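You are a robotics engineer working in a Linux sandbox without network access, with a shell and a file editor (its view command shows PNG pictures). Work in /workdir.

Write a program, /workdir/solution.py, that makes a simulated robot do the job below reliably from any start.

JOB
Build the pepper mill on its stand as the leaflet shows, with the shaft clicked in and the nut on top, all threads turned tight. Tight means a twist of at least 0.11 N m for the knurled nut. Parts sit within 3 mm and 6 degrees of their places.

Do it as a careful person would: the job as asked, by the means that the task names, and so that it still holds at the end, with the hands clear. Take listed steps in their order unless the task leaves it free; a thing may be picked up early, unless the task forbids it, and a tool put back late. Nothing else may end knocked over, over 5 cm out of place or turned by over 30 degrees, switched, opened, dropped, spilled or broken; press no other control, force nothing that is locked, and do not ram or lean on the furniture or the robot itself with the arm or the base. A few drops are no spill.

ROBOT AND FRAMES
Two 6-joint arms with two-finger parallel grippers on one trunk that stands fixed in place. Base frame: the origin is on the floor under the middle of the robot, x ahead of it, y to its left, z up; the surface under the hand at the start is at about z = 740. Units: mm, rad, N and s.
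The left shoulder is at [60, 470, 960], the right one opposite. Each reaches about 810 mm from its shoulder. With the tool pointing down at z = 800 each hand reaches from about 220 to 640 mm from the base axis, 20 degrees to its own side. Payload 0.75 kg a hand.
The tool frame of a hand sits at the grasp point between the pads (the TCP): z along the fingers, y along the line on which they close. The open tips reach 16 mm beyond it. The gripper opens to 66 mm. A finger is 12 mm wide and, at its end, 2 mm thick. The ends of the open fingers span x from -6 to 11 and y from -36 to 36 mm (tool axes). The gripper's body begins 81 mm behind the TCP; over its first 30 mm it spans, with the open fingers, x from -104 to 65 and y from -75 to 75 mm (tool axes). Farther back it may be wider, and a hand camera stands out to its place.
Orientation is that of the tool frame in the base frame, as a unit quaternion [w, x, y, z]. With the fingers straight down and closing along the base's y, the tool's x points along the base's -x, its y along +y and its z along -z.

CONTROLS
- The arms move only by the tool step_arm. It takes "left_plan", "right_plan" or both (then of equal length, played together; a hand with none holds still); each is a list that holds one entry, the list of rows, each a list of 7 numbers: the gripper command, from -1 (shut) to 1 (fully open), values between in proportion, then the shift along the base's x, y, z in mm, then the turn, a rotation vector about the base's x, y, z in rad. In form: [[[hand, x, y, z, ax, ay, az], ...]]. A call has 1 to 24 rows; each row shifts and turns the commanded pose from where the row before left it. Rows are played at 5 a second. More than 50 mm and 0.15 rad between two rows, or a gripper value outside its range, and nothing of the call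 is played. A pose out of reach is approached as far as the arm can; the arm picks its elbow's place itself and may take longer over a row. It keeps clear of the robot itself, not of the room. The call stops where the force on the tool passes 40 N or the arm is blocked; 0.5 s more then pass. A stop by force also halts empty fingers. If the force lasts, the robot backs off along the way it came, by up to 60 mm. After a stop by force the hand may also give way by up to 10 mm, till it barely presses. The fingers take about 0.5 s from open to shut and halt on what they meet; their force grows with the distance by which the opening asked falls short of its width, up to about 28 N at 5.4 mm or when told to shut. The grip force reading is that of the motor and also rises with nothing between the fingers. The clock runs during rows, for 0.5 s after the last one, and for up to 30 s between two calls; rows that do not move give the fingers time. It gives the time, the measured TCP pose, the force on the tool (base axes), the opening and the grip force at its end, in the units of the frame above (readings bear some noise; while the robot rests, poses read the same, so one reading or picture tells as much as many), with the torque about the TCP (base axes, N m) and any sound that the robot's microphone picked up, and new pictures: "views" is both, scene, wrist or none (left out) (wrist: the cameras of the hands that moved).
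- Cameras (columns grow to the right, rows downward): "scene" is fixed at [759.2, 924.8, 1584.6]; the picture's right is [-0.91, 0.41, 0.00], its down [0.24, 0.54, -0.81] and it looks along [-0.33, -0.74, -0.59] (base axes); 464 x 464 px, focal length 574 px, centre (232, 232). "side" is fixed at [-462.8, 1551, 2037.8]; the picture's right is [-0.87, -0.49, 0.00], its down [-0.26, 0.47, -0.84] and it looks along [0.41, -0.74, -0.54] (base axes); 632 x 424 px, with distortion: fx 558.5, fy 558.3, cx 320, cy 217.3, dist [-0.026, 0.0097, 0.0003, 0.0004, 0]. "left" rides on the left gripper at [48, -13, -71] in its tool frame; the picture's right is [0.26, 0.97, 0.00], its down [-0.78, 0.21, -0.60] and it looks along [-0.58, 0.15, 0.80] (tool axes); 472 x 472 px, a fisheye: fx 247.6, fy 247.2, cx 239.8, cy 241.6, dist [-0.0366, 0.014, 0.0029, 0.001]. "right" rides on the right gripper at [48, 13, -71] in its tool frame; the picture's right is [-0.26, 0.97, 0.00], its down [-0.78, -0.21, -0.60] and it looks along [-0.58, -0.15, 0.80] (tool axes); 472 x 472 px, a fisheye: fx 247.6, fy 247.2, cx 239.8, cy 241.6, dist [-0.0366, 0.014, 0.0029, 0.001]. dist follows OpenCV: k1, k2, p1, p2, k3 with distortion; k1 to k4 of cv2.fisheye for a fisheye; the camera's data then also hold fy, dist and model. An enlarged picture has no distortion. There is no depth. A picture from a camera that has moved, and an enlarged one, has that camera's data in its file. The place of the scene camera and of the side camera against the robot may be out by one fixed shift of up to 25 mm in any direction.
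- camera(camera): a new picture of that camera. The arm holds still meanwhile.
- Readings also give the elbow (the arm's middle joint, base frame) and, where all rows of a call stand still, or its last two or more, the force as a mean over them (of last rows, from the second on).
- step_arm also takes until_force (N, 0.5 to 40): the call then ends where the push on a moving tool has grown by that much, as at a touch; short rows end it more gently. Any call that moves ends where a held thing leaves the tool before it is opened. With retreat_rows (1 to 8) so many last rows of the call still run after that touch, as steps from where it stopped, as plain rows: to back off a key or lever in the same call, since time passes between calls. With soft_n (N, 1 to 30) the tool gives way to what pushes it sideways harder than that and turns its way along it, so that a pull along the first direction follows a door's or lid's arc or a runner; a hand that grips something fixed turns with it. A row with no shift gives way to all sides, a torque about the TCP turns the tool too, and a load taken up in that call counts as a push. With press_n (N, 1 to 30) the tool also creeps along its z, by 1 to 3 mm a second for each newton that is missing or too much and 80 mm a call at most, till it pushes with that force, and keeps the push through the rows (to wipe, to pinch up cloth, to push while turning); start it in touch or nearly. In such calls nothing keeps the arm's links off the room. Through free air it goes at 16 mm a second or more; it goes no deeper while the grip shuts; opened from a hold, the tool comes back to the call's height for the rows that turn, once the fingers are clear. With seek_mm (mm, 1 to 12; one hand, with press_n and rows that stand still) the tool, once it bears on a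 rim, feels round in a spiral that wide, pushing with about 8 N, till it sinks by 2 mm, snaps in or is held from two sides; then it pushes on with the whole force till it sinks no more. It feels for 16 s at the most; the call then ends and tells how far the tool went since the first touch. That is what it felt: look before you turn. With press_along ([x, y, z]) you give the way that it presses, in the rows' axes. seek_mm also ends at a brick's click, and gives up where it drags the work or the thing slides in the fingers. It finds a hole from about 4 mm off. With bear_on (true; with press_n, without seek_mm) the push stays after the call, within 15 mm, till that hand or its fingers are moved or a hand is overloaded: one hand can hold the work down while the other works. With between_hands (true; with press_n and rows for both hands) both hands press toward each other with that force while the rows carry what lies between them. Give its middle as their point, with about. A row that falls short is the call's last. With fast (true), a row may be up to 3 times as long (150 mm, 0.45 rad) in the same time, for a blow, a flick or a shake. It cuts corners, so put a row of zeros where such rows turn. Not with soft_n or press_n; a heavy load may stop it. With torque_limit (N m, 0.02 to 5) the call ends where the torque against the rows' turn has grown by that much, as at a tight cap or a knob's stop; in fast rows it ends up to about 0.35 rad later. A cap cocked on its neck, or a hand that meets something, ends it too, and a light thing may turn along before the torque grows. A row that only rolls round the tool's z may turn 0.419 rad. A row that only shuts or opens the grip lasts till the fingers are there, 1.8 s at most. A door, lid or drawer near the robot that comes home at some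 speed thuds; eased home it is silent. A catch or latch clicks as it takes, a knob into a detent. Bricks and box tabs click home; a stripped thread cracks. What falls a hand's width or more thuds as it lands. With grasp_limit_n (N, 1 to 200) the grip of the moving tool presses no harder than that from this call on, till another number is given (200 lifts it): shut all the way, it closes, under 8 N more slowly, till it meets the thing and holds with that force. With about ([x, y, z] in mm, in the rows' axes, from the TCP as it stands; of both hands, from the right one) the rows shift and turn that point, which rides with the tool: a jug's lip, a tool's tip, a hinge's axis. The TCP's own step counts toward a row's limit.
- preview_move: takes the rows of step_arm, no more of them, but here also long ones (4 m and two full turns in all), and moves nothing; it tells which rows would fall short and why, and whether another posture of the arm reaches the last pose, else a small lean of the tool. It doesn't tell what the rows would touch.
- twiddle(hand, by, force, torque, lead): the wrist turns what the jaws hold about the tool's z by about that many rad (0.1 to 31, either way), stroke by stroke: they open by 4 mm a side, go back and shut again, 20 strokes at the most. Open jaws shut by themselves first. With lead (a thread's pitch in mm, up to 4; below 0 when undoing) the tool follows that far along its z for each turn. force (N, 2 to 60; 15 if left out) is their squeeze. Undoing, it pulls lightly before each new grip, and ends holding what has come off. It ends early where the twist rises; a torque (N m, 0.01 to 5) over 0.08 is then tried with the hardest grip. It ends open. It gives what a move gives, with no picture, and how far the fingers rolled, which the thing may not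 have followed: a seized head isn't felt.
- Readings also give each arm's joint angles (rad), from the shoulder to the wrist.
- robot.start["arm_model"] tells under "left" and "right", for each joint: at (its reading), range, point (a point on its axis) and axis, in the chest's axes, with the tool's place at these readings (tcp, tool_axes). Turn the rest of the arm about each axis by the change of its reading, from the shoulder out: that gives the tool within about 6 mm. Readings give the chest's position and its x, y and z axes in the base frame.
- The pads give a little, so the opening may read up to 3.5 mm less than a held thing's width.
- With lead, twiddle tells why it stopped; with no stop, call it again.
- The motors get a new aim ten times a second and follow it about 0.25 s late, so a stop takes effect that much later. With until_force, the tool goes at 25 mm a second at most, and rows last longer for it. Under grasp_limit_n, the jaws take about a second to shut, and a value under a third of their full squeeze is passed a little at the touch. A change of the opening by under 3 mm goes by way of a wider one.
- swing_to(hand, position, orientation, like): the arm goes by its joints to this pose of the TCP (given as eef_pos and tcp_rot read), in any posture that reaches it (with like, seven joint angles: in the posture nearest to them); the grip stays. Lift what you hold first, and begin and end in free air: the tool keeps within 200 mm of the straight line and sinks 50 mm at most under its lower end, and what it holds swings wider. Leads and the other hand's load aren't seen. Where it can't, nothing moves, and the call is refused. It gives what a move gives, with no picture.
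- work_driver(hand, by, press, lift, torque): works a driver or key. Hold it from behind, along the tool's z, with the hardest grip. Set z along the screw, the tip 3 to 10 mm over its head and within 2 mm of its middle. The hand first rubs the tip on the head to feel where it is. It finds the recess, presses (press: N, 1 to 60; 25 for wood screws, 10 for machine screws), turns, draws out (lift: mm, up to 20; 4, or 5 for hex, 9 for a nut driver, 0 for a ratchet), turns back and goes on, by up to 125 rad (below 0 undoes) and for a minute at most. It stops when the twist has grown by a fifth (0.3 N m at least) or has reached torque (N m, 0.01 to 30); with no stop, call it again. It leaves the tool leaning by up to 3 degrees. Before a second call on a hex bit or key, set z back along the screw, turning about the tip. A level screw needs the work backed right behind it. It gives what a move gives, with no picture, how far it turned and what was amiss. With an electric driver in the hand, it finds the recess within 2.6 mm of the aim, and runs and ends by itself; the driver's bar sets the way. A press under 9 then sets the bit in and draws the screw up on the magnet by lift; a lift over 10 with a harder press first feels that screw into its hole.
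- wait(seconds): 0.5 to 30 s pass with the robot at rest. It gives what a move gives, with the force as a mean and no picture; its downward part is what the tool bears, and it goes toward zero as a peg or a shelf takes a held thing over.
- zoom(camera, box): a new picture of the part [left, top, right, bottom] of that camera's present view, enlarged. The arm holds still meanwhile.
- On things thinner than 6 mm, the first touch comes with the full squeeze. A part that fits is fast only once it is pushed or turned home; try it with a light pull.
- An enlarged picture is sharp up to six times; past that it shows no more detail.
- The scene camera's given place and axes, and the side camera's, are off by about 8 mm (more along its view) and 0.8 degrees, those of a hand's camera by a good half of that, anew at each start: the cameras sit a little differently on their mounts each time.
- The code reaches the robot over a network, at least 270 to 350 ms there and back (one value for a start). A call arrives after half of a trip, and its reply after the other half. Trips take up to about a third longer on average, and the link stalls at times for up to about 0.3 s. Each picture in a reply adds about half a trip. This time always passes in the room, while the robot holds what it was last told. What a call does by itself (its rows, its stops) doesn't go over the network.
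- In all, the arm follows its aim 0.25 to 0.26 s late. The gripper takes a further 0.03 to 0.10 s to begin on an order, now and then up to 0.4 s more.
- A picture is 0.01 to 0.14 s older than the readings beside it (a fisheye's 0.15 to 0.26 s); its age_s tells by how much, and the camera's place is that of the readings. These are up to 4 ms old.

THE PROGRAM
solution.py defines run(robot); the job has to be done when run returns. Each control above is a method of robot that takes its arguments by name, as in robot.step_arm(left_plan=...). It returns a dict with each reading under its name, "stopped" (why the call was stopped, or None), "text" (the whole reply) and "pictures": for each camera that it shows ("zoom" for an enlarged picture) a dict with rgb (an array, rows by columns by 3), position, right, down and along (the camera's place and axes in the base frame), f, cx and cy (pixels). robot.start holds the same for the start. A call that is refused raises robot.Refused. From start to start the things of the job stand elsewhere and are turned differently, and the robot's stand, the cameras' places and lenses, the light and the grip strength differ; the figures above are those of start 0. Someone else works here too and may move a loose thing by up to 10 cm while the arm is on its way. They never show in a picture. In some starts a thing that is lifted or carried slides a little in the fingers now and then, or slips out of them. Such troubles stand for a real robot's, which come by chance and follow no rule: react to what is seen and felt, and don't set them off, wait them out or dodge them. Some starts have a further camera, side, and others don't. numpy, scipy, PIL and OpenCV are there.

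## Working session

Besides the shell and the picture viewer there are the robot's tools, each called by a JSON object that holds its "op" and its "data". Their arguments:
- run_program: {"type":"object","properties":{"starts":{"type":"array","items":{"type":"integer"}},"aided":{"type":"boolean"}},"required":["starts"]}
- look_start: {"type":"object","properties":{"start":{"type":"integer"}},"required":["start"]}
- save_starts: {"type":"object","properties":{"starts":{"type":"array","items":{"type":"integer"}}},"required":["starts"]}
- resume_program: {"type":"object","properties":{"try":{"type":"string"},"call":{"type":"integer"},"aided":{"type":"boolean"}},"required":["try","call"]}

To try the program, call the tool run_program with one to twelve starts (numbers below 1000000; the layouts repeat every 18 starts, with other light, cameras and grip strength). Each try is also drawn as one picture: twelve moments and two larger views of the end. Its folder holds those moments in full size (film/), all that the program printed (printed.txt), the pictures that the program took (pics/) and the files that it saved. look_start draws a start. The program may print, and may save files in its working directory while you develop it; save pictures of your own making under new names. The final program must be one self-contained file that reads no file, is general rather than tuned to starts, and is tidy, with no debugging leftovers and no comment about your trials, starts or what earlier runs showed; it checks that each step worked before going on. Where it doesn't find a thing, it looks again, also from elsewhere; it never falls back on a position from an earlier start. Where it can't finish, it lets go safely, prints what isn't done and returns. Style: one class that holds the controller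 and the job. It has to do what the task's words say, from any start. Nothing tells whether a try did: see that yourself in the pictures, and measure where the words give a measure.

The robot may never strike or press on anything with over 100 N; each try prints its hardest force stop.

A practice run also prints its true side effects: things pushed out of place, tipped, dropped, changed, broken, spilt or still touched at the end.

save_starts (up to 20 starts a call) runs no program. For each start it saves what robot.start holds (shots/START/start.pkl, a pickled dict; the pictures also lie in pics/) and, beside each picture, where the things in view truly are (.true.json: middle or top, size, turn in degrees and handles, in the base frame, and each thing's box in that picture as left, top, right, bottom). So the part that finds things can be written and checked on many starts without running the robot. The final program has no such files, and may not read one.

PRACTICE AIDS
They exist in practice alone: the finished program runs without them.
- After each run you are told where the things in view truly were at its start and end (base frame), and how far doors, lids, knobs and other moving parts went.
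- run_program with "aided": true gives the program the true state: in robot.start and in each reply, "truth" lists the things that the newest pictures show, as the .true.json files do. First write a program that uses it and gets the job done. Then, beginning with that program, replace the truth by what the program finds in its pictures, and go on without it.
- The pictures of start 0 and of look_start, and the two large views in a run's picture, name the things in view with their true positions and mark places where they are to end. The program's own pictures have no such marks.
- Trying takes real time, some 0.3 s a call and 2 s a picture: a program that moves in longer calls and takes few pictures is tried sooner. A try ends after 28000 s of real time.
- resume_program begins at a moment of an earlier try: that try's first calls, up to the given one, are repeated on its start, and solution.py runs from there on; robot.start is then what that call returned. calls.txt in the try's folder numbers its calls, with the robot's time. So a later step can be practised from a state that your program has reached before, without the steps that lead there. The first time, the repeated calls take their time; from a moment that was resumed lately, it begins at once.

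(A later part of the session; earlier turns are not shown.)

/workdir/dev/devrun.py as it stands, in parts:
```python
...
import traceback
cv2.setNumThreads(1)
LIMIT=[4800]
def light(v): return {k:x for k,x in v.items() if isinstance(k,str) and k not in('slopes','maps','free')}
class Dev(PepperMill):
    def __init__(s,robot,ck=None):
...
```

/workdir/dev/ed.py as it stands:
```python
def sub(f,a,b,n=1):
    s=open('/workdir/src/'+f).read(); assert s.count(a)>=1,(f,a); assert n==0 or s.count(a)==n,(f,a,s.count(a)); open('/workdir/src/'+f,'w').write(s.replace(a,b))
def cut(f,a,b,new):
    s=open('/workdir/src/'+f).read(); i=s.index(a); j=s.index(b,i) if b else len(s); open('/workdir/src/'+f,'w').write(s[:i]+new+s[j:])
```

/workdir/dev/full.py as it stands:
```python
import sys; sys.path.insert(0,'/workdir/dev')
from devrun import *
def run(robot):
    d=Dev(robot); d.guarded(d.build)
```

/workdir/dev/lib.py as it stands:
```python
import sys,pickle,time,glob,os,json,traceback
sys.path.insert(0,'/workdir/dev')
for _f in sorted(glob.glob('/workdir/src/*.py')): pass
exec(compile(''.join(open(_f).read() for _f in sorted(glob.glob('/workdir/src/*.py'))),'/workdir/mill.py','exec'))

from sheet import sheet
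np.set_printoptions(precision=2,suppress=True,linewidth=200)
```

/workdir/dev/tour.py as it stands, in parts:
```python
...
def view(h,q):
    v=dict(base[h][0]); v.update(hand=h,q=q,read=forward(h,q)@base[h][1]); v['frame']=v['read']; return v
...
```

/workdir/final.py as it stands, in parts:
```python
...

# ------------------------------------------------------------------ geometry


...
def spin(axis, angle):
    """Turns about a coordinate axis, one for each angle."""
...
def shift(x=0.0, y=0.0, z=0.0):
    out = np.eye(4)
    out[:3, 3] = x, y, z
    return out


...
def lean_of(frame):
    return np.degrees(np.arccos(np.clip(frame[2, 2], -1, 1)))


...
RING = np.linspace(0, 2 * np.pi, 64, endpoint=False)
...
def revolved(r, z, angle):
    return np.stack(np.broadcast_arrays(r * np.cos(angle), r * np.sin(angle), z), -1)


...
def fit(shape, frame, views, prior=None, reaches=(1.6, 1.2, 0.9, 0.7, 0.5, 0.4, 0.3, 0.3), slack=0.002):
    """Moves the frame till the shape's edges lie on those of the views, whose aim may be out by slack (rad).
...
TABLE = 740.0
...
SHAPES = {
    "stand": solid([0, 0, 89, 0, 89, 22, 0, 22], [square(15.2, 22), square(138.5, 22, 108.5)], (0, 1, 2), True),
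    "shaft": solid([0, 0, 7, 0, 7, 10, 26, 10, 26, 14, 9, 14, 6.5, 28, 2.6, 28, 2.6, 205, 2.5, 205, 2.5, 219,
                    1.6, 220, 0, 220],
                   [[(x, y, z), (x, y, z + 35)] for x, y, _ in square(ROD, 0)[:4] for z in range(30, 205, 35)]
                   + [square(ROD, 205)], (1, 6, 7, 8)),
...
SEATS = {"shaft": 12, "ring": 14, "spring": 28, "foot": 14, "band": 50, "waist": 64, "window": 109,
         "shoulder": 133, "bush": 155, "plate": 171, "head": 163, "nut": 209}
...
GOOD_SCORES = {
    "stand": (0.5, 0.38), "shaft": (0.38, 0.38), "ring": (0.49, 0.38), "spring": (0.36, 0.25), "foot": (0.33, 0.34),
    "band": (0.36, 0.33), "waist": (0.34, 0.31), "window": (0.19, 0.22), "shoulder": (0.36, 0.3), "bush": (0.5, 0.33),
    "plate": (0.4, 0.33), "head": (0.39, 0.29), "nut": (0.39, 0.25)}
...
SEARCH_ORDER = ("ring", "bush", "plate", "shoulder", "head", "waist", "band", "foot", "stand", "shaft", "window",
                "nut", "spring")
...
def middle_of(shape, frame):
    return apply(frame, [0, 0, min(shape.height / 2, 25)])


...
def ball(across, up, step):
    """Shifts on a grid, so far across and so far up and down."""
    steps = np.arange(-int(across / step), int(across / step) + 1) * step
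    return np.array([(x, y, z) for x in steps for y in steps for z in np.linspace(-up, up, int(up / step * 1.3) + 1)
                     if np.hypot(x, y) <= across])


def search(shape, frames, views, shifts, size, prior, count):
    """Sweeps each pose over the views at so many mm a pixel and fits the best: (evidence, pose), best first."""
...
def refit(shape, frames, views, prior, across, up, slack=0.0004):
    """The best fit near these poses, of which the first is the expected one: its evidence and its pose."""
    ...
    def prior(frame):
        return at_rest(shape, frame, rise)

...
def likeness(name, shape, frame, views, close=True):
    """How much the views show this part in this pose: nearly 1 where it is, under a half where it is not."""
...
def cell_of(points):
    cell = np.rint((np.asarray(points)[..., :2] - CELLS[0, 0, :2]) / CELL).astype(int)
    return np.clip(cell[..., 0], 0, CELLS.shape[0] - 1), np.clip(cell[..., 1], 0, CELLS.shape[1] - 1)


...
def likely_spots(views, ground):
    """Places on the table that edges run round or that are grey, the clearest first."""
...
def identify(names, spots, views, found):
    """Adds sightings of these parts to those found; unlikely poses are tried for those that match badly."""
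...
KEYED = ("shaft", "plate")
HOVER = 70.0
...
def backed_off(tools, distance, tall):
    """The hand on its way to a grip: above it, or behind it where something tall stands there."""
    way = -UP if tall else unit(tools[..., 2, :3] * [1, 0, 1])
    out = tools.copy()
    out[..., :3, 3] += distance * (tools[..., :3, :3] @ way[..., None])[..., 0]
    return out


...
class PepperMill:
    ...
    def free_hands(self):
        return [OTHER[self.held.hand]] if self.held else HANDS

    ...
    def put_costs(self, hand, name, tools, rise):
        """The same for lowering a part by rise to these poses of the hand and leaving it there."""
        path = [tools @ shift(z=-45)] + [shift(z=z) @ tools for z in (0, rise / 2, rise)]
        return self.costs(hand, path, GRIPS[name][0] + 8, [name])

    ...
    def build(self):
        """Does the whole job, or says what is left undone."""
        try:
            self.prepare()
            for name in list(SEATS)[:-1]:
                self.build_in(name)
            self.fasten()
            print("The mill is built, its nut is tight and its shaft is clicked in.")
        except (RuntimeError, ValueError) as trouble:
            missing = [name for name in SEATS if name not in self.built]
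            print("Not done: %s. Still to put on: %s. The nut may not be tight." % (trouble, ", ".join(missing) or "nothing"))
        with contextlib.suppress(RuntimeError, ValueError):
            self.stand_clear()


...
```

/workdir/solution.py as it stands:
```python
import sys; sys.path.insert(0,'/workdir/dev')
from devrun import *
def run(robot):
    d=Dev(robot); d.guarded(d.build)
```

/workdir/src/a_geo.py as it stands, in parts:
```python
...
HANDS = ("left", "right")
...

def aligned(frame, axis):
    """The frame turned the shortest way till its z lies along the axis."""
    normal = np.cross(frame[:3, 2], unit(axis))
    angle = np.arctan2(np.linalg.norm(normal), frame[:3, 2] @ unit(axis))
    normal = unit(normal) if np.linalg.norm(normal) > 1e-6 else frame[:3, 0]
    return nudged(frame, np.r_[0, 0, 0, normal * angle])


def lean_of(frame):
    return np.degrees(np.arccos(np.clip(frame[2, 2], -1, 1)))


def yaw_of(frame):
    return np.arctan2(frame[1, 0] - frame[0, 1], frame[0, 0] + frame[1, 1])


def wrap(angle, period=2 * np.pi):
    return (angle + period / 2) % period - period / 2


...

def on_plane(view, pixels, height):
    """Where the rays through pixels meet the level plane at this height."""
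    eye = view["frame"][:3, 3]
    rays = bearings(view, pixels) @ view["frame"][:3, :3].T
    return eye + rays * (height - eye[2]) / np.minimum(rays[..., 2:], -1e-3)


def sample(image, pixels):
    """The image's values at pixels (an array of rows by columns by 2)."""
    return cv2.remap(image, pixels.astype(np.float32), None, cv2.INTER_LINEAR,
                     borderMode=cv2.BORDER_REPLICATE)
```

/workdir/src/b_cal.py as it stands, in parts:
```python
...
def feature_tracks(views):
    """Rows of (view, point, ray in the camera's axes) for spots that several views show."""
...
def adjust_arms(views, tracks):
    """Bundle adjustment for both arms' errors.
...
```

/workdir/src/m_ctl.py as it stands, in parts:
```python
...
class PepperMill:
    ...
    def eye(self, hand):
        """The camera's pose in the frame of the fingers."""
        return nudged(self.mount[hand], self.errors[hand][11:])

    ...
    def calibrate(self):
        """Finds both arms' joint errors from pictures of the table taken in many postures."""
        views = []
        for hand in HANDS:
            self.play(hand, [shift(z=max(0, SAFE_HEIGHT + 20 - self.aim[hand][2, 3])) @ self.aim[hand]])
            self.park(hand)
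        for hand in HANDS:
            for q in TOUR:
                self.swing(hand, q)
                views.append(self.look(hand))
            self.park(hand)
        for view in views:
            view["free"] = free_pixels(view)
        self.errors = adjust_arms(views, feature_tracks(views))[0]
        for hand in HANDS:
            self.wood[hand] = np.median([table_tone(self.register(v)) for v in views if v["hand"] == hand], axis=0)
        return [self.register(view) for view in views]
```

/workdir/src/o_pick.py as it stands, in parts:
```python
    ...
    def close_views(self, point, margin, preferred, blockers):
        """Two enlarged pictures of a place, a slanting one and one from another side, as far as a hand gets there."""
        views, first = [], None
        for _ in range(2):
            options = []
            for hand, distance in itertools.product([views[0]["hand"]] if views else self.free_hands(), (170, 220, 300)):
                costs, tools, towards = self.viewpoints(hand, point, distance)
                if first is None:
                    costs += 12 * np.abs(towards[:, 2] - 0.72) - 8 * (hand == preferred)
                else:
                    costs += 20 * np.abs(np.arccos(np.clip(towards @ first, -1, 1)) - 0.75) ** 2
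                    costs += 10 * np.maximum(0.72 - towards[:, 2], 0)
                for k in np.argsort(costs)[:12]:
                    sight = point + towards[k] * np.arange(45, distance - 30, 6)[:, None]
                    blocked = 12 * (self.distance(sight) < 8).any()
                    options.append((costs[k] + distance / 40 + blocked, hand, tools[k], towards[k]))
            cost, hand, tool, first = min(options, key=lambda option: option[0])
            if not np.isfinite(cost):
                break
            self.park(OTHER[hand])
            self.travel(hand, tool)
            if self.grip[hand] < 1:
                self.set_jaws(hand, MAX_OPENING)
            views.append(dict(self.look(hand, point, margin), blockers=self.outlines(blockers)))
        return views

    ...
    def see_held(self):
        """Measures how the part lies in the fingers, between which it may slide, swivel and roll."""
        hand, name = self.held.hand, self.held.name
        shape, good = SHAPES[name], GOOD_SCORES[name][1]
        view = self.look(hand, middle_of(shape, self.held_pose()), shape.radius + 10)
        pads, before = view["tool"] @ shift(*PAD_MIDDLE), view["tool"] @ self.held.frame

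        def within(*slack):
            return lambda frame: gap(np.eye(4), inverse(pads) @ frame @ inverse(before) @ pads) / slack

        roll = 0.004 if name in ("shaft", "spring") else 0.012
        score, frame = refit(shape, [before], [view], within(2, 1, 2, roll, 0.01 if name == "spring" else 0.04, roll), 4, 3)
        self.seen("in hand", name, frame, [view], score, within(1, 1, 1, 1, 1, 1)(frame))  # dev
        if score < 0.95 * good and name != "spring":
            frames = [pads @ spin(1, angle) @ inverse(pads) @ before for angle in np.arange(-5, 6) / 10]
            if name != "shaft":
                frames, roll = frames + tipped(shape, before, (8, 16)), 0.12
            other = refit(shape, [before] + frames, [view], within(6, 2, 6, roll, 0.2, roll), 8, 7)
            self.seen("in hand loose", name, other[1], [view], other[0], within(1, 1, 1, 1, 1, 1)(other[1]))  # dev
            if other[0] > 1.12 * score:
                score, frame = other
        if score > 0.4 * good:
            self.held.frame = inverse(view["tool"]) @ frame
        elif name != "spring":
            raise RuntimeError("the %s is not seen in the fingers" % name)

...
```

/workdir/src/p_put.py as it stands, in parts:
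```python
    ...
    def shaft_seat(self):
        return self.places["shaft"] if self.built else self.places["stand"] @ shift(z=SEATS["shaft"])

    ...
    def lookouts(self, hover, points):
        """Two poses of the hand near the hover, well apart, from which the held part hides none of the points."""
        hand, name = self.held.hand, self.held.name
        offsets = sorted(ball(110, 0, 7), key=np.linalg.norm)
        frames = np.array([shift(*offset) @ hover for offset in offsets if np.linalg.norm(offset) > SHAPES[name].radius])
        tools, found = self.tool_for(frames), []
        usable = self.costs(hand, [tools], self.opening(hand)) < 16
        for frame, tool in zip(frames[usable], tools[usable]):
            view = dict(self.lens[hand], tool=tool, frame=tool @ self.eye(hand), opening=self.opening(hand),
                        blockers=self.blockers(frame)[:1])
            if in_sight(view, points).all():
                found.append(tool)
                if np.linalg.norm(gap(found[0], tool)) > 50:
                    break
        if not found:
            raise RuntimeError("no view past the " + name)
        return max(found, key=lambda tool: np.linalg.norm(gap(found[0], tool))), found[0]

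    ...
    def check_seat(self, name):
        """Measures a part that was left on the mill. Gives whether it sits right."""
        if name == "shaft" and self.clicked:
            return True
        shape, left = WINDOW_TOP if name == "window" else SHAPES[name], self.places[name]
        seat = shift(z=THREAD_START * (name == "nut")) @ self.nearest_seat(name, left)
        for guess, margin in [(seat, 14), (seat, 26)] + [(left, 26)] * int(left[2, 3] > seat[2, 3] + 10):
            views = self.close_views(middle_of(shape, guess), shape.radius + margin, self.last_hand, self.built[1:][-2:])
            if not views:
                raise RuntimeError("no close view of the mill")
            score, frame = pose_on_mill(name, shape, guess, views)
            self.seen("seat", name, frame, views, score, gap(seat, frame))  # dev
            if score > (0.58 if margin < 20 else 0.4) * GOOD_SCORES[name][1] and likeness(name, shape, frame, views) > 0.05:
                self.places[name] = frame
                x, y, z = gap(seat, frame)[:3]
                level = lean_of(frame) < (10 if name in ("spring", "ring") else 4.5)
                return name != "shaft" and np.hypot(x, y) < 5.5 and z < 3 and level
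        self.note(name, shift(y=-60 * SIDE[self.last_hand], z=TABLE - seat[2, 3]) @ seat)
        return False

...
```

```bash
cd /workdir; cat src/b_cal.py src/c_shape.py; cat dev/t_survey.py
```

```text
# ------------------------------------------------------------------ self-calibration

# An arm's errors: six joint zeros, the bend of five joints under load, the camera's mount.
ERROR_SPREAD = np.r_[np.radians([1, 1, 1, 3, 3, 3]), np.radians([0.05, 0.05, 0.1, 0.1, 0.1]),
                     4, 4, 4, np.radians([0.5, 0.5, 0.5])]


def true_joints(hand, q, errors):
    return q + errors[:6] + loads(hand, q) * np.r_[0, errors[6:11]]


def true_camera(view, errors):
    """Where a hand's camera was for this view, given the errors of its arm."""
    hand, q = view["hand"], view["q"]
    tool = forward(hand, true_joints(hand, q, errors))
    return tool @ nudged(inverse(forward(hand, q)) @ view["read"], errors[11:])


def feature_tracks(views):
    """Rows of (view, point, ray in the camera's axes) for spots that several views show."""
    sift, matcher = cv2.SIFT_create(900, contrastThreshold=0.012), cv2.BFMatcher()
    rays, marks = [], []
    for view in views:
        spots, mark = sift.detectAndCompute(cv2.cvtColor(view["rgb"], cv2.COLOR_RGB2GRAY), view["free"])
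        rays.append(bearings(view, np.array([s.pt for s in spots]) - 0.25))
        marks.append(np.sqrt(mark / mark.sum(1, keepdims=True)))
    group = {}

    def root(key):
        while group.setdefault(key, key) != key:
            key = group[key]
        return key

    for i, j in itertools.combinations(range(len(views)), 2):
        first, second = views[i]["read"], views[j]["read"]
        pairs = np.array([(a.queryIdx, a.trainIdx) for a, b in matcher.knnMatch(marks[i], marks[j], 2)
                          if a.distance < 0.8 * b.distance], int).reshape(-1, 2)
        a, b = rays[i][pairs[:, 0]], rays[j][pairs[:, 1]]
        normal = unit(np.cross(second[:3, 3] - first[:3, 3], a @ first[:3, :3].T))
        near = np.abs((normal * (b @ second[:3, :3].T)).sum(1)) < 0.2
        if near.sum() < 14:
            continue
        a, b = a[near], b[near]
        good = cv2.findEssentialMat(a[:, :2] / a[:, 2:], b[:, :2] / b[:, 2:], np.eye(3),
                                    cv2.USAC_DEFAULT, 0.999, 0.003)[1]
        if good is not None and good.sum() >= 12:
            for u, v in pairs[near][good[:, 0] > 0]:
                group[root((i, u))] = root((j, v))
    tracks = {}
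    for key in list(group):
        tracks.setdefault(root(key), []).append(key)
    tracks = [t for t in tracks.values() if len({i for i, _ in t}) == len(t)]
    return np.array([(i, n, *rays[i][u]) for n, t in enumerate(tracks) for i, u in t]).reshape(-1, 5)


def adjust_arms(views, tracks):
    """Bundle adjustment for both arms' errors.

    Gives the errors, their covariance, the points seen and how many of them fit each view.
    """
    seen, point = tracks[:, 0].astype(int), tracks[:, 1].astype(int)
    size, count = len(ERROR_SPREAD), point.max() + 1
    spread = np.tile(ERROR_SPREAD, 2)
    errors = np.zeros(2 * size)

    def per_point(values):
        total = np.zeros((count,) + values.shape[1:])
        np.add.at(total, point, values)
        return total

    weight = np.ones(len(tracks))
    for tolerance in (0.05, 0.03, 0.02, 0.012, 0.008, 0.005, 0.004, 0.003, 0.002, 0.002, 0.002):
        frames, slopes = np.zeros((len(views), 4, 4)), np.zeros((len(views), 6, 2 * size))
        for n, view in enumerate(views):
            own = HANDS.index(view["hand"]) * size + np.arange(size)
            frames[n] = true_camera(view, errors[own])
            for k, change in zip(own, np.diag(ERROR_SPREAD) * 0.01):
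                slopes[n, :, k] = gap(frames[n], true_camera(view, errors[own] + change)) * 100
        eyes = frames[seen, :3, 3]
        rays = np.einsum("nij,nj->ni", frames[seen, :3, :3], tracks[:, 2:])
        across = np.eye(3) - rays[:, :, None] * rays[:, None, :]
        reach = np.full(len(tracks), 500.0)
        for _ in range(3):
            pull = across * (weight / reach ** 2 + 1e-14)[:, None, None]
            points = np.linalg.solve(per_point(pull) + 1e-16 * np.eye(3), per_point(pull @ eyes[:, :, None]))[..., 0]
            reach = np.maximum(np.linalg.norm(points[point] - eyes, axis=1), 100)
            miss = unit(points[point] - eyes) - rays
            weight = 1 / (1 + (miss ** 2).sum(1) / tolerance ** 2) ** 2
        by_point = across / reach[:, None, None]
        by_error = -by_point @ slopes[seen, :3] + skew(rays) @ slopes[seen, 3:]
        trust = (weight / max(tolerance, 0.003) ** 2)[:, None, None]
        own = np.linalg.inv(per_point(by_point @ by_point * trust) + 1e-8 * np.eye(3))
        mixed = per_point(by_point @ by_error * trust)
        reduced = by_error - by_point @ (own @ mixed)[point]
        reduced, rest = [(x * np.sqrt(trust)).reshape(len(tracks) * 3, -1) for x in (reduced, miss[:, :, None])]
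        covariance = np.linalg.inv(reduced.T @ reduced + np.eye(2 * size))
        errors -= spread * (covariance @ (reduced.T @ rest[:, 0] + errors / spread))
    fits = weight > 0.25
    firm = np.bincount(point[fits], minlength=count) >= 3
    return (dict(zip(HANDS, errors.reshape(2, size))), covariance, points[firm],
            np.bincount(seen[fits], minlength=len(views)))


# ------------------------------------------------------------------ shapes and their edges

GRAIN = 0.25
RING = np.linspace(0, 2 * np.pi, 64, endpoint=False)


# A finger's corners, from its pad outward: as the room that it needs, and as the camera sees it.
FINGER = np.array([(x, y, z) for z, *xs, thick in ((16.5, -4.5, 10, 3.5), (-62, -20, 29, 26))
                   for x in xs for y in (0, thick)])
FINGER_PLANES = np.unique(ConvexHull([(-2.3, 0, 16.3), (9.6, 0, 16.3), (-2.3, 1.8, 16.3), (9.6, 1.8, 16.3),
                                      (-19.5, 2.5, -62), (28, 11, -62), (-19.5, 32, -62), (28, 32, -62)]
                                     ).equations.round(4), axis=0)


def revolved(r, z, angle):
    return np.stack(np.broadcast_arrays(r * np.cos(angle), r * np.sin(angle), z), -1)


def square(width, z, depth=None):
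    """The corners of a closed level rectangle round the axis."""
    x, y = width / 2, (depth or width) / 2
    return [(x, y, z), (-x, y, z), (-x, -y, z), (x, -y, z), (x, y, z)]


def solid(outline, wires=(), plain=(), clear=False):
    """A turned part from its half section (r, z; counter-clockwise), with straight edges (wires) added.

    Sides of the section listed in plain hide what lies behind them but show no edge of their own.
    """
    outline = np.reshape(outline, (-1, 2)).astype(float)
    sides = np.roll(outline, -1, 0) - outline
    normals = unit(sides[:, ::-1] * [1, -1])
    sharp = (normals * np.roll(normals, 1, 0)).sum(1) < 0.82
    blended = unit(normals + np.roll(normals, 1, 0))
    skin = []
    for k, side in enumerate(sides):
        if k not in plain and max(outline[k, 0], outline[k, 0] + side[0]) > 0:
            ends = [normals[k] if sharp[n] else blended[n] for n in (k, (k + 1) % len(sides))]
            share = np.linspace(0, 1, int(np.linalg.norm(side) / np.clip(outline[:, 0].max() / 10, 0.6, 2)) + 2)[:, None]
            skin.append(np.hstack([outline[k] + share * side, unit(ends[0] * (1 - share) + ends[1] * share),
                                   k + 0 * share]))
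    edges, tangents = [np.zeros((0, 3))], [np.zeros((0, 3))]
    for k, (r, z) in enumerate(outline):
        if sharp[k] and r > 0 and not {k, (k - 1) % len(sides)} & set(plain):
            around = RING[::1 if r > 9 else 2]
            edges.append(revolved(r, z, around))
            tangents.append(revolved(1, 0, around + np.pi / 2))
    for wire in wires:
        for a, b in itertools.pairwise(np.array(wire, float)):
            count = int(np.clip(np.linalg.norm(b - a) / 1.2, 2, 40))
            edges.append(a + (b - a) * np.linspace(0.12, 0.88, count)[:, None])
            tangents.append(np.tile(unit(b - a), (count, 1)))
    radius, height = outline.max(0)
    section = np.zeros((int(height / GRAIN) + 6, int(radius / GRAIN) + 4), np.uint8)
    cv2.fillPoly(section, [np.round((outline / GRAIN + [0, 2]) * 16).astype(np.int32)], 1, shift=4)
    section = cv2.erode(section, np.ones((5, 5))).astype(bool) & (not clear)
    return SimpleNamespace(outline=outline, radius=radius, height=height, section=section, wired=len(wires) > 0,
                           skin=np.vstack(skin + [np.zeros((0, 5))]), edges=np.vstack(edges),
                           tangents=np.vstack(tangents))


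def hidden_by(shape, frame, points, eye):
    """Which points the shape hides from the eye."""
    local, eye = apply(inverse(frame), points), apply(inverse(frame), eye)
    rays = unit(eye - local)
    top = (shape.height * (rays[:, 2] > 0) - local[:, 2]) / (rays[:, 2] + 1e-9)
    flat = (rays[:, :2] ** 2).sum(1) + 1e-9
    nearest = -(local[:, :2] * rays[:, :2]).sum(1) / flat
    chord = np.sqrt(np.maximum(nearest ** 2 - ((local[:, :2] ** 2).sum(1) - shape.radius ** 2) / flat, 0))
    first = np.maximum.reduce([nearest - chord, top - shape.height / (np.abs(rays[:, 2]) + 1e-9), 0 * top + 0.6])
    last = np.maximum(np.minimum(nearest + chord, top), first)
    steps = first[:, None] + (last - first)[:, None] * np.linspace(0, 1, 28) ** 1.5
    x, y, z = (local[:, k, None] + rays[:, k, None] * steps for k in range(3))
    rows, columns = shape.section.shape
    return shape.section[np.clip(z / GRAIN + 2.5, 0, rows - 1).astype(int),
                         np.minimum(np.sqrt(x * x + y * y) / GRAIN + 0.5, columns - 1).astype(int)].any(1)


def behind_fingers(view, points):
    """Which points the fingers of the hand that took the view hide."""
    back = inverse(view["tool"])
    local, eye = apply(back, points), apply(back, view["frame"][:3, 3])
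    hidden = np.zeros(local.shape[:-1], bool)
    for side in (1, -1):
        normals = FINGER_PLANES[:, :3] * [1, side, 1]
        levels = FINGER_PLANES[:, 3] - FINGER_PLANES[:, 1] * (view["opening"] / 2 + 0.5 + 0.8 * side)
        near, far = normals @ eye + levels, local @ normals.T + levels
        cut = near / (near - far + 1e-9)
        hidden |= np.where(far < near, cut, 0).max(-1) < np.where(far >= near, cut, 1).min(-1).clip(max=1)
    return hidden


def in_picture(view, pixels, border=3):
    return ((pixels > border) & (pixels < np.array(view["rgb"].shape[1::-1]) - 1 - border)).all(-1)


def in_sight(view, points):
    """Which points the view shows, clear of the fingers and of what they hold."""
    flat = np.reshape(points, (-1, 3))
    clear = in_picture(view, project(view, flat)) & ~behind_fingers(view, flat)
    clear &= np.linalg.norm(flat - view["frame"][:3, 3], axis=1) > 45
    for shape, frame in view.get("blockers", ()):
        clear &= ~hidden_by(shape, frame, flat, view["frame"][:3, 3])
    return clear.reshape(np.shape(points)[:-1])


def free_pixels(view):
    """A mask of the pixels that show the room and not the hand."""
    rows, columns = view["rgb"].shape[:2]
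    rays = bearings(view, np.dstack(np.meshgrid(np.arange(2, columns, 4), np.arange(2, rows, 4))))
    points = apply(view["frame"], rays * 300)
    free = ~behind_fingers(view, points) & (apply(inverse(view["tool"]), points)[..., 2] > 0) & (rays[..., 2] > 0.45)
    return cv2.resize(cv2.erode(free.astype(np.uint8), np.ones((7, 7))), (columns, rows),
                      interpolation=cv2.INTER_NEAREST)


def contour(shape, eye):
    """Points where the shape's skin turns away from the eye, and their tangents, in its own frame."""
    r, z, out, up, side = shape.skin.T
    distance, bearing = np.hypot(eye[0], eye[1]) + 1e-6, np.arctan2(eye[1], eye[0])
    level = up * (eye[2] - z) - out * r
    cosine = -level / (out * distance + 1e-9)
    rows = np.flatnonzero(np.abs(cosine) < 1)
    facing = level[:, None] + out[:, None] * distance * np.cos(RING)
    k, n = np.nonzero((facing[:-1] * facing[1:] < 0) & (side[:-1] == side[1:])[:, None])
    share = (facing[k, n] / (facing[k, n] - facing[k + 1, n]))[:, None]
    spots = np.vstack([shape.skin[rows], shape.skin[rows], shape.skin[k] * (1 - share) + shape.skin[k + 1] * share])
    angles = bearing + np.r_[np.arccos(cosine[rows]), -np.arccos(cosine[rows]), RING[n]]
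    points = revolved(spots[:, 0], spots[:, 1], angles)
    return points, unit(np.cross(revolved(spots[:, 2], spots[:, 3], angles), eye - points))


def visible_edges(shape, frame, view):
    """The edges that the view should show: points (base frame), their pixels and their normals there."""
    eye = view["frame"][:3, 3]
    points, tangents = contour(shape, apply(inverse(frame), eye))
    points = apply(frame, np.vstack([points, shape.edges]))
    tangents = np.vstack([tangents, shape.tangents]) @ frame[:3, :3].T
    keep = in_sight(view, points) & (np.abs((unit(points - eye) * tangents).sum(1)) < 0.97)
    keep[keep] = ~hidden_by(shape, frame, points[keep], eye)
    points, pixels = points[keep], project(view, points[keep])
    along = unit(project(view, points + 0.05 * tangents[keep]) - pixels)
    return points, pixels, along[:, ::-1] * [1, -1]


# ------------------------------------------------------------------ fitting shapes to pictures


def redrawn(view, key, draw, factor=1.0):
    """The view with its picture changed by draw, and scaled by the factor."""
    if key not in view:
        view[key] = {k: v for k, v in view.items() if isinstance(k, str) and k not in ("slopes", "maps")}
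        view[key].update({k: view[k] * factor for k in ("f", "fy", "cx", "cy") if k in view}, rgb=draw(view["rgb"]))
    return view[key]


def shrunk(view, point, size):
    """The view at about so many mm a pixel at this point."""
    factor = 2 ** (round(3 * np.log2(pixel_size(view, point) / size)) / 3)
    return view if factor > 0.75 else redrawn(view, ("shrunk", factor), lambda rgb: cv2.resize(
        rgb, None, fx=factor, fy=factor, interpolation=cv2.INTER_AREA), factor)


def slopes_of(view):
    """The colour gradients of a view, in hundredths of what counts as a faint edge."""
    if "slopes" not in view:
        tone = cv2.GaussianBlur(np.log(view["rgb"].astype(np.float32) + 30), (0, 0), 1.0)
        slopes = [cv2.Sobel(tone, -1, n, 1 - n) for n in (1, 0)]
        faint = 2.5 * np.median(np.sqrt(sum((s * s).sum(-1) for s in slopes))) + 0.03
        view["slopes"] = [(s * (100 / faint)).astype(np.int16) for s in slopes]
    return view["slopes"]


def edge_strength(by_x, by_y, nx, ny):
    """How strongly the gradients speak for an edge with this normal; 1 for a faint one."""
    power = ((by_x * nx + by_y * ny) ** 2).sum(-1) - 2 * ((by_y * nx - by_x * ny) ** 2).sum(-1)
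    return np.maximum(power, 0) / 10000


def edge_pull(view, pixels, normals, reach):
    """For each edge point, how far along its normal (pixels) the picture's edge lies, and how surely."""
    steps = np.arange(-int(2.5 * reach) - 2, int(2.5 * reach) + 3)
    spots = pixels[:, None] + steps[:, None] * normals[:, None]
    power = edge_strength(*(sample(s, spots) for s in slopes_of(view)), *normals.T[:, :, None, None])
    before, here, after = (np.sqrt(power[:, k:power.shape[1] - 2 + k]) for k in range(3))
    peak = (here > before) & (here >= after)
    offset = steps[1:-1] + peak * (after - before) / (4 * here - 2 * before - 2 * after + 1e-6)
    weight = peak * here ** 2 / (1 + here ** 2) * np.exp(-0.5 * (offset / reach) ** 2)
    sure = weight.max(1)
    weight = weight * np.sqrt(here)
    return (weight * offset).sum(1) / (weight.sum(1) + 1e-9), sure


def pixel_size(view, point):
    return np.linalg.norm(point - view["frame"][:3, 3], axis=-1) / view["f"]


def fit(shape, frame, views, prior=None, reaches=(1.6, 1.2, 0.9, 0.7, 0.5, 0.4, 0.3, 0.3), slack=0.002):
    """Moves the frame till the shape's edges lie on those of the views, whose aim may be out by slack (rad).

    The prior gives, for a frame, its misfits in units of their tolerance. The search reaches so many mm,
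    round by round. Gives the frame and the share of its edges that the views bear out.
    """
    probes = np.diag([0.05, 0.05, 0.05, 0.002, 0.002, 0.002])
    stiffness = np.repeat([1 / (slack * view["f"]) ** 2 for view in views], 2)
    aims, shares = np.zeros(len(stiffness)), []
    for reach in reaches:
        normal, pull = np.diag(np.r_[0.01, 0.01, 0.01, 8, 8, 8, stiffness]), np.r_[np.zeros(6), -stiffness * aims]
        moves = np.array([nudged(frame, probe) for probe in probes])
        shares = []
        for n, view in enumerate(views):
            points, pixels, normals = visible_edges(shape, frame, view)
            if len(points) < 12:
                continue
            size = pixel_size(view, points.mean(0))
            offset, sure = edge_pull(view, pixels + aims[2 * n:2 * n + 2], normals, max(reach / size, 0.9))
            slope = np.zeros((len(points), len(pull)))
            moved = project(view, apply(moves @ inverse(frame), points)) - pixels
            slope[:, :6] = (moved * normals).sum(-1).T / np.diag(probes)
            slope[:, 6 + 2 * n:8 + 2 * n] = normals
            weight = sure * min(1, 60 / len(points)) / (0.2 + (0.15 / size) ** 2)
            normal += slope.T @ (slope * weight[:, None])
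            pull += 1.4 * slope.T @ (weight * offset)
            shares.append(sure)
        if prior is not None:
            misfit = np.atleast_1d(prior(frame))
            slope = (np.array([np.atleast_1d(prior(move)) for move in moves]) - misfit).T / np.diag(probes)
            normal[:6, :6] += slope.T @ slope
            pull[:6] -= slope.T @ misfit
        step = np.linalg.solve(normal, pull)
        frame, aims = nudged(frame, step[:6]), aims + step[6:]
    return frame, float(np.concatenate(shares).mean()) if shares else 0.0


def edge_maps(view):
    """For eight directions of the normal, how surely (in per cent) each pixel lies on such an edge."""
    if "maps" not in view:
        maps = []
        for angle in np.arange(8, dtype=np.float32) * np.float32(np.pi / 8):
            power = edge_strength(*slopes_of(view), np.cos(angle), np.sin(angle))
            strength = power / (0.6 + power)
            maps.append(strength - 0.8 * cv2.GaussianBlur(strength, (0, 0), 6))
        view["maps"] = np.rint(100 * np.array(maps)).astype(np.int8)
    return view["maps"]


def sweep(shape, frame, views, shifts, doubt=30):
    """How well the views bear out the shape's edges at each of these shifts of the frame.

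    So many edge points (doubt) are counted as missing, so that a pose that shows more edges wins.
    """
    total, count = np.zeros(len(shifts)), 0
    for view in views:
        points, pixels, normals = visible_edges(shape, frame, view)
        if len(points) == 0:
            continue
        middle = points.mean(0)
        moved = np.rint(project(view, middle + shifts) - project(view, middle)).astype(np.int32)
        pixels, maps = np.rint(pixels).astype(np.int32), edge_maps(view)
        layer = np.rint(np.arctan2(normals[:, 1], normals[:, 0]) * 8 / np.pi).astype(np.int32) % 8
        rows, columns = maps.shape[1:]
        start = np.unique((layer * rows + pixels[:, 1]) * columns + pixels[:, 0])
        some = start[::len(start) // 110 + 1, None]
        total += maps.take(some + (moved[:, 1] * columns + moved[:, 0]), mode="clip").mean(0) * len(start)
        count += len(start)
    return total / (count + doubt) / 100


from devrun import *
for run in sys.argv[1:]:
    V=[]
    with open(f'runs/{run}/views.pkl','rb') as f:
        for k in range(34): V.append(pickle.load(f))
    T={}
    for v in V: T.update(v['truth'])
    t0=time.time(); g=table_map(V); sp=list(likely_spots(V[22:],g))+g.middles; S=identify(SEARCH_ORDER,sp,V,[]); B=share_out(S); out=[]
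    for n in SHAPES:
        c=np.array(T[TN[n]]['centre']); d=lambda s: np.linalg.norm((apply(s.frame,[0,0,SHAPES[n].height/2])-c)[:2])
        true=max([s.score for s in S if s.name==n and d(s)<30],default=0); junk=max([s.score for s in S if s.name==n and d(s)>=30],default=0)
        ok=n in B and d(B[n])<30
        if not ok or true<0.75 or junk>0.6: out.append('%s%s %.2f/%.2f%s'%('' if ok else 'WRONG ',n,true,junk,'' if ok else ' spot %.0f'%min(np.linalg.norm((p-c)[:2]) for p in sp)))
    print(run,len(sp),'%.0fs'%(time.time()-t0),'; '.join(out),flush=True)
```

```bash
cd /workdir; (timeout 560 python3 dev/t_survey.py 029_start43 029_start47 029_start42 > /tmp/sv.txt 2>&1 &) ; sleep 2; cat > /tmp/e10.py <<'E'
import sys; sys.path.insert(0,'/workdir/dev')
from ed import *
s=open('/workdir/src/a_geo.py').read()
def take(a,b):
    i=s.index(a); return s[i:s.index(b,i)]
extra=take('def aligned','def lean_of')+take('def yaw_of','def wrap')+take('def on_plane','def sample')
cut('a_geo.py','def aligned','def lean_of','')
cut('a_geo.py','def yaw_of','def wrap','')
cut('a_geo.py','def on_plane','def sample','')
open('/workdir/dev/lib.py','a').write('\n'+extra)
sub('m_ctl.py','hand, q = view["hand"], view["q"]\n        view["frame"]','hand = view["hand"]\n        view["frame"]')
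sub('m_ctl.py','adjust_arms(views, feature_tracks(views))[0]','adjust_arms(views, feature_tracks(views))')
sub('b_cal.py','''    """Bundle adjustment for both arms' errors.

    Gives the errors, their covariance, the points seen and how many of them fit each view.
    """
''','''    """Both arms' errors, by bundle adjustment."""
''')
cut('b_cal.py','        covariance = np.linalg.inv(reduced','\n\n',"""        normal = reduced.T @ reduced + np.eye(2 * size)
        errors -= spread * np.linalg.solve(normal, reduced.T @ rest[:, 0] + errors / spread)
    return dict(zip(HANDS, errors.reshape(2, size)))""")
E
python3 /tmp/e10.py; tail -12 src/b_cal.py; python3 dev/build.py;  awk 'length>120 {print FILENAME":"FNR": "$0}' src/*.py | grep -v "# dev"
```

```text
        by_point = across / reach[:, None, None]
        by_error = -by_point @ slopes[seen, :3] + skew(rays) @ slopes[seen, 3:]
        trust = (weight / max(tolerance, 0.003) ** 2)[:, None, None]
        own = np.linalg.inv(per_point(by_point @ by_point * trust) + 1e-8 * np.eye(3))
        mixed = per_point(by_point @ by_error * trust)
        reduced = by_error - by_point @ (own @ mixed)[point]
        reduced, rest = [(x * np.sqrt(trust)).reshape(len(tracks) * 3, -1) for x in (reduced, miss[:, :, None])]
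        normal = reduced.T @ reduced + np.eye(2 * size)
        errors -= spread * np.linalg.solve(normal, reduced.T @ rest[:, 0] + errors / spread)
    return dict(zip(HANDS, errors.reshape(2, size)))


2294 lines; long: [(352, 121), (789, 124), (847, 123), (1558, 121), (1571, 127), (1586, 126), (1588, 121), (1670, 121), (1720, 121), (1859, 124), (1926, 121), (1956, 121), (2087, 121), (2091, 124), (2128, 121), (2287, 126)]
unused globals []
classes 1 unused methods []
unknown self attrs set() unread []
src/c_shape.py:39:             share = np.linspace(0, 1, int(np.linalg.norm(side) / np.clip(outline[:, 0].max() / 10, 0.6, 2)) + 2)[:, None]
src/e_find.py:127:     fits = [fit(shape, frame, views, prior, np.array([3, 2.4, 1.8, 1.3, 1, 0.8, 0.7]) * size, slack)[0] for frame in starts]
src/e_find.py:185:     score, frame = search(shape, [frame for frame in frames[1:] if lean_of(frame) < 1], views, ball(within, 4, 1.4 * size),
src/n_plan.py:48:         return grips, {hand: np.broadcast_to(way_costs + self.put_costs(hand, name, tools, rise).min(0), grips.shape[:2])
src/n_plan.py:61:                 path = [backed_off(frame @ grips[usable], distance, on_mill or name == "shaft") for distance in (0, 25, HOVER)]
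src/n_plan.py:76:         above = spots[:, None] + revolved(np.array([[0], [22], [45]]) + SHAPES[name].radius / 2, 11, RING[::4]).reshape(-1, 3)
src/n_plan.py:78:         spots = spots[(on_board.all(1) | ~on_board.any(1)) & (room > 10) & (self.ground.levels[cell_of(spots)] == TABLE)]
src/o_pick.py:13:             self.sightings = identify(SEARCH_ORDER, list(likely_spots(views, ground)) + ground.middles, tour + views, [])
src/o_pick.py:63:             for hand, distance in itertools.product([views[0]["hand"]] if views else self.free_hands(), (170, 220, 300)):
src/o_pick.py:207:         score, frame = refit(shape, [before], [view], within(2, 1, 2, roll, 0.01 if name == "spring" else 0.04, roll), 4, 3)
src/p_put.py:8:         return self.shaft_seat() @ shift(z=SEATS[name] * (name != "shaft")) @ spin(2, RING[::16 if name in KEYED else 2])
src/p_put.py:38:         frames = np.array([shift(*offset) @ hover for offset in offsets if np.linalg.norm(offset) > SHAPES[name].radius])
src/p_put.py:174:             views = self.close_views(middle_of(shape, guess), shape.radius + margin, self.last_hand, self.built[1:][-2:])
src/p_put.py:179:             if score > (0.58 if margin < 20 else 0.4) * GOOD_SCORES[name][1] and likeness(name, shape, frame, views) > 0.05:
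src/p_put.py:217:         head, views = shift(*(nut - seat)[:2, 3]) @ head, [dict(view, blockers=[(SHAPES["nut"], nut)]) for view in views]
src/q_job.py:96:             print("Not done: %s. Still to put on: %s. The nut may not be tight." % (trouble, ", ".join(missing) or "nothing"))
```

```bash
cd /workdir; cat > /tmp/e11.py <<'E'
import sys; sys.path.insert(0,'/workdir/dev')
from ed import *
sub('c_shape.py','''            share = np.linspace(0, 1, int(np.linalg.norm(side) / np.clip(outline[:, 0].max() / 10, 0.6, 2)) + 2)[:, None]
''','''            spacing = np.clip(outline[:, 0].max() / 10, 0.6, 2)
            share = np.linspace(0, 1, int(np.linalg.norm(side) / spacing) + 2)[:, None]
''')
sub('e_find.py','''    fits = [fit(shape, frame, views, prior, np.array([3, 2.4, 1.8, 1.3, 1, 0.8, 0.7]) * size, slack)[0] for frame in starts]
''','''    reaches = np.array([3, 2.4, 1.8, 1.3, 1, 0.8, 0.7]) * size
    fits = [fit(shape, frame, views, prior, reaches, slack)[0] for frame in starts]
''')
sub('e_find.py','''    score, frame = search(shape, [frame for frame in frames[1:] if lean_of(frame) < 1], views, ball(within, 4, 1.4 * size),
                          size, lambda f: np.r_[prior(f), f[:2, 2] / 0.01], 4)[0]
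    results = [(score, frame)]
    for group in filter(None, groups):
        _, frame = search(shape, group, views, ball(within, 4, 1.4 * size), size, prior, 6)[0]
''','''    upright, shifts = [frame for frame in frames[1:] if lean_of(frame) < 1], ball(within, 4, 1.4 * size)
    results = search(shape, upright, views, shifts, size, lambda f: np.r_[prior(f), f[:2, 2] / 0.01], 4)[:1]
    for group in filter(None, groups):
        _, frame = search(shape, group, views, shifts, size, prior, 6)[0]
''')
sub('n_plan.py','''        return grips, {hand: np.broadcast_to(way_costs + self.put_costs(hand, name, tools, rise).min(0), grips.shape[:2])
                       for hand in HANDS}
''','''        way_costs = np.broadcast_to(way_costs, grips.shape[:2])
        return grips, {hand: way_costs + self.put_costs(hand, name, tools, rise).min(0) for hand in HANDS}
''')
sub('n_plan.py','''                path = [backed_off(frame @ grips[usable], distance, on_mill or name == "shaft") for distance in (0, 25, HOVER)]
''','''                tools, tall = frame @ grips[usable], on_mill or name == "shaft"
                path = [backed_off(tools, distance, tall) for distance in (0, 25, HOVER)]
''')
sub('n_plan.py','''        above = spots[:, None] + revolved(np.array([[0], [22], [45]]) + SHAPES[name].radius / 2, 11, RING[::4]).reshape(-1, 3)
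        room = self.distance(above, [name], False).min(1)
        spots = spots[(on_board.all(1) | ~on_board.any(1)) & (room > 10) & (self.ground.levels[cell_of(spots)] == TABLE)]
''','''        circles = revolved(np.array([[0], [22], [45]]) + SHAPES[name].radius / 2, 11, RING[::4]).reshape(-1, 3)
        roomy = self.distance(spots[:, None] + circles, [name], False).min(1) > 10
        spots = spots[(on_board.all(1) | ~on_board.any(1)) & roomy & (self.ground.levels[cell_of(spots)] == TABLE)]
''')
sub('o_pick.py','''            self.sightings = identify(SEARCH_ORDER, list(likely_spots(views, ground)) + ground.middles, tour + views, [])
''','''            spots = list(likely_spots(views, ground)) + ground.middles
            self.sightings = identify(SEARCH_ORDER, spots, tour + views, [])
''')
sub('o_pick.py','''            options = []
            for hand, distance in itertools.product([views[0]["hand"]] if views else self.free_hands(), (170, 220, 300)):
''','''            options, hands = [], [views[0]["hand"]] if views else self.free_hands()
            for hand, distance in itertools.product(hands, (170, 220, 300)):
''')
sub('o_pick.py','''        roll = 0.004 if name in ("shaft", "spring") else 0.012
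        score, frame = refit(shape, [before], [view], within(2, 1, 2, roll, 0.01 if name == "spring" else 0.04, roll), 4, 3)
''','''        roll, swivel = {"shaft": (0.004, 0.04), "spring": (0.004, 0.01)}.get(name, (0.012, 0.04))
        score, frame = refit(shape, [before], [view], within(2, 1, 2, roll, swivel, roll), 4, 3)
''')
sub('p_put.py','''        return self.shaft_seat() @ shift(z=SEATS[name] * (name != "shaft")) @ spin(2, RING[::16 if name in KEYED else 2])
''','''        turns = spin(2, RING[::16 if name in KEYED else 2])
        return self.shaft_seat() @ shift(z=SEATS[name] * (name != "shaft")) @ turns
''')
sub('p_put.py','''        offsets = sorted(ball(110, 0, 7), key=np.linalg.norm)
        frames = np.array([shift(*offset) @ hover for offset in offsets if np.linalg.norm(offset) > SHAPES[name].radius])
''','''        offsets = [offset for offset in ball(110, 0, 7) if np.linalg.norm(offset) > SHAPES[name].radius]
        frames = np.array([shift(*offset) @ hover for offset in sorted(offsets, key=np.linalg.norm)])
''')
sub('p_put.py','''        for guess, margin in [(seat, 14), (seat, 26)] + [(left, 26)] * int(left[2, 3] > seat[2, 3] + 10):
            views = self.close_views(middle_of(shape, guess), shape.radius + margin, self.last_hand, self.built[1:][-2:])
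''','''        under = self.built[1:][-2:]
        for guess, margin in [(seat, 14), (seat, 26)] + [(left, 26)] * int(left[2, 3] > seat[2, 3] + 10):
            views = self.close_views(middle_of(shape, guess), shape.radius + margin, self.last_hand, under)
''')
sub('p_put.py','''            if score > (0.58 if margin < 20 else 0.4) * GOOD_SCORES[name][1] and likeness(name, shape, frame, views) > 0.05:
''','''            enough = (0.58 if margin < 20 else 0.4) * GOOD_SCORES[name][1]
            if score > enough and likeness(name, shape, frame, views) > 0.05:
''')
sub('p_put.py','''        head, views = shift(*(nut - seat)[:2, 3]) @ head, [dict(view, blockers=[(SHAPES["nut"], nut)]) for view in views]
''','''        head = shift(*(nut - seat)[:2, 3]) @ head
        views = [dict(view, blockers=[(SHAPES["nut"], nut)]) for view in views]
''')
sub('q_job.py','''            missing = [name for name in SEATS if name not in self.built]
            print("Not done: %s. Still to put on: %s. The nut may not be tight." % (trouble, ", ".join(missing) or "nothing"))
''','''            missing = ", ".join(name for name in SEATS if name not in self.built) or "nothing"
            print("Not done: %s. Still to put on: %s. The nut may not be tight." % (trouble, missing))
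''')
sub('a_geo.py','''# ------------------------------------------------------------------ geometry
''','''cv2.setNumThreads(1)

# ------------------------------------------------------------------ geometry
''')
E
python3 /tmp/e11.py; python3 dev/build.py; cp final.py solution.py; cat /tmp/sv.txt
```

```text
2303 lines; long: []
unused globals []
classes 1 unused methods []
unknown self attrs set() unread []
```

```bash
sleep 240; cat /tmp/sv.txt
```

```text
029_start43 48 163s WRONG shaft 0.49/0.62 spot 101; spring 0.91/0.93; window 1.07/0.95; nut 1.02/0.63
029_start47 48 84s WRONG spring 0.63/0.88 spot 0; waist 0.75/0.00; shoulder 1.02/0.61; WRONG nut 0.82/0.73 spot 12
```

```bash
cd /workdir; cat /tmp/sv.txt; pkill -f t_survey; cp -r src src_bak5; dev/mk; cp dev/full.py solution.py
```

```text
029_start43 48 163s WRONG shaft 0.49/0.62 spot 101; spring 0.91/0.93; window 1.07/0.95; nut 1.02/0.63
029_start47 48 84s WRONG spring 0.63/0.88 spot 0; waist 0.75/0.00; shoulder 1.02/0.61; WRONG nut 0.82/0.73 spot 12
```

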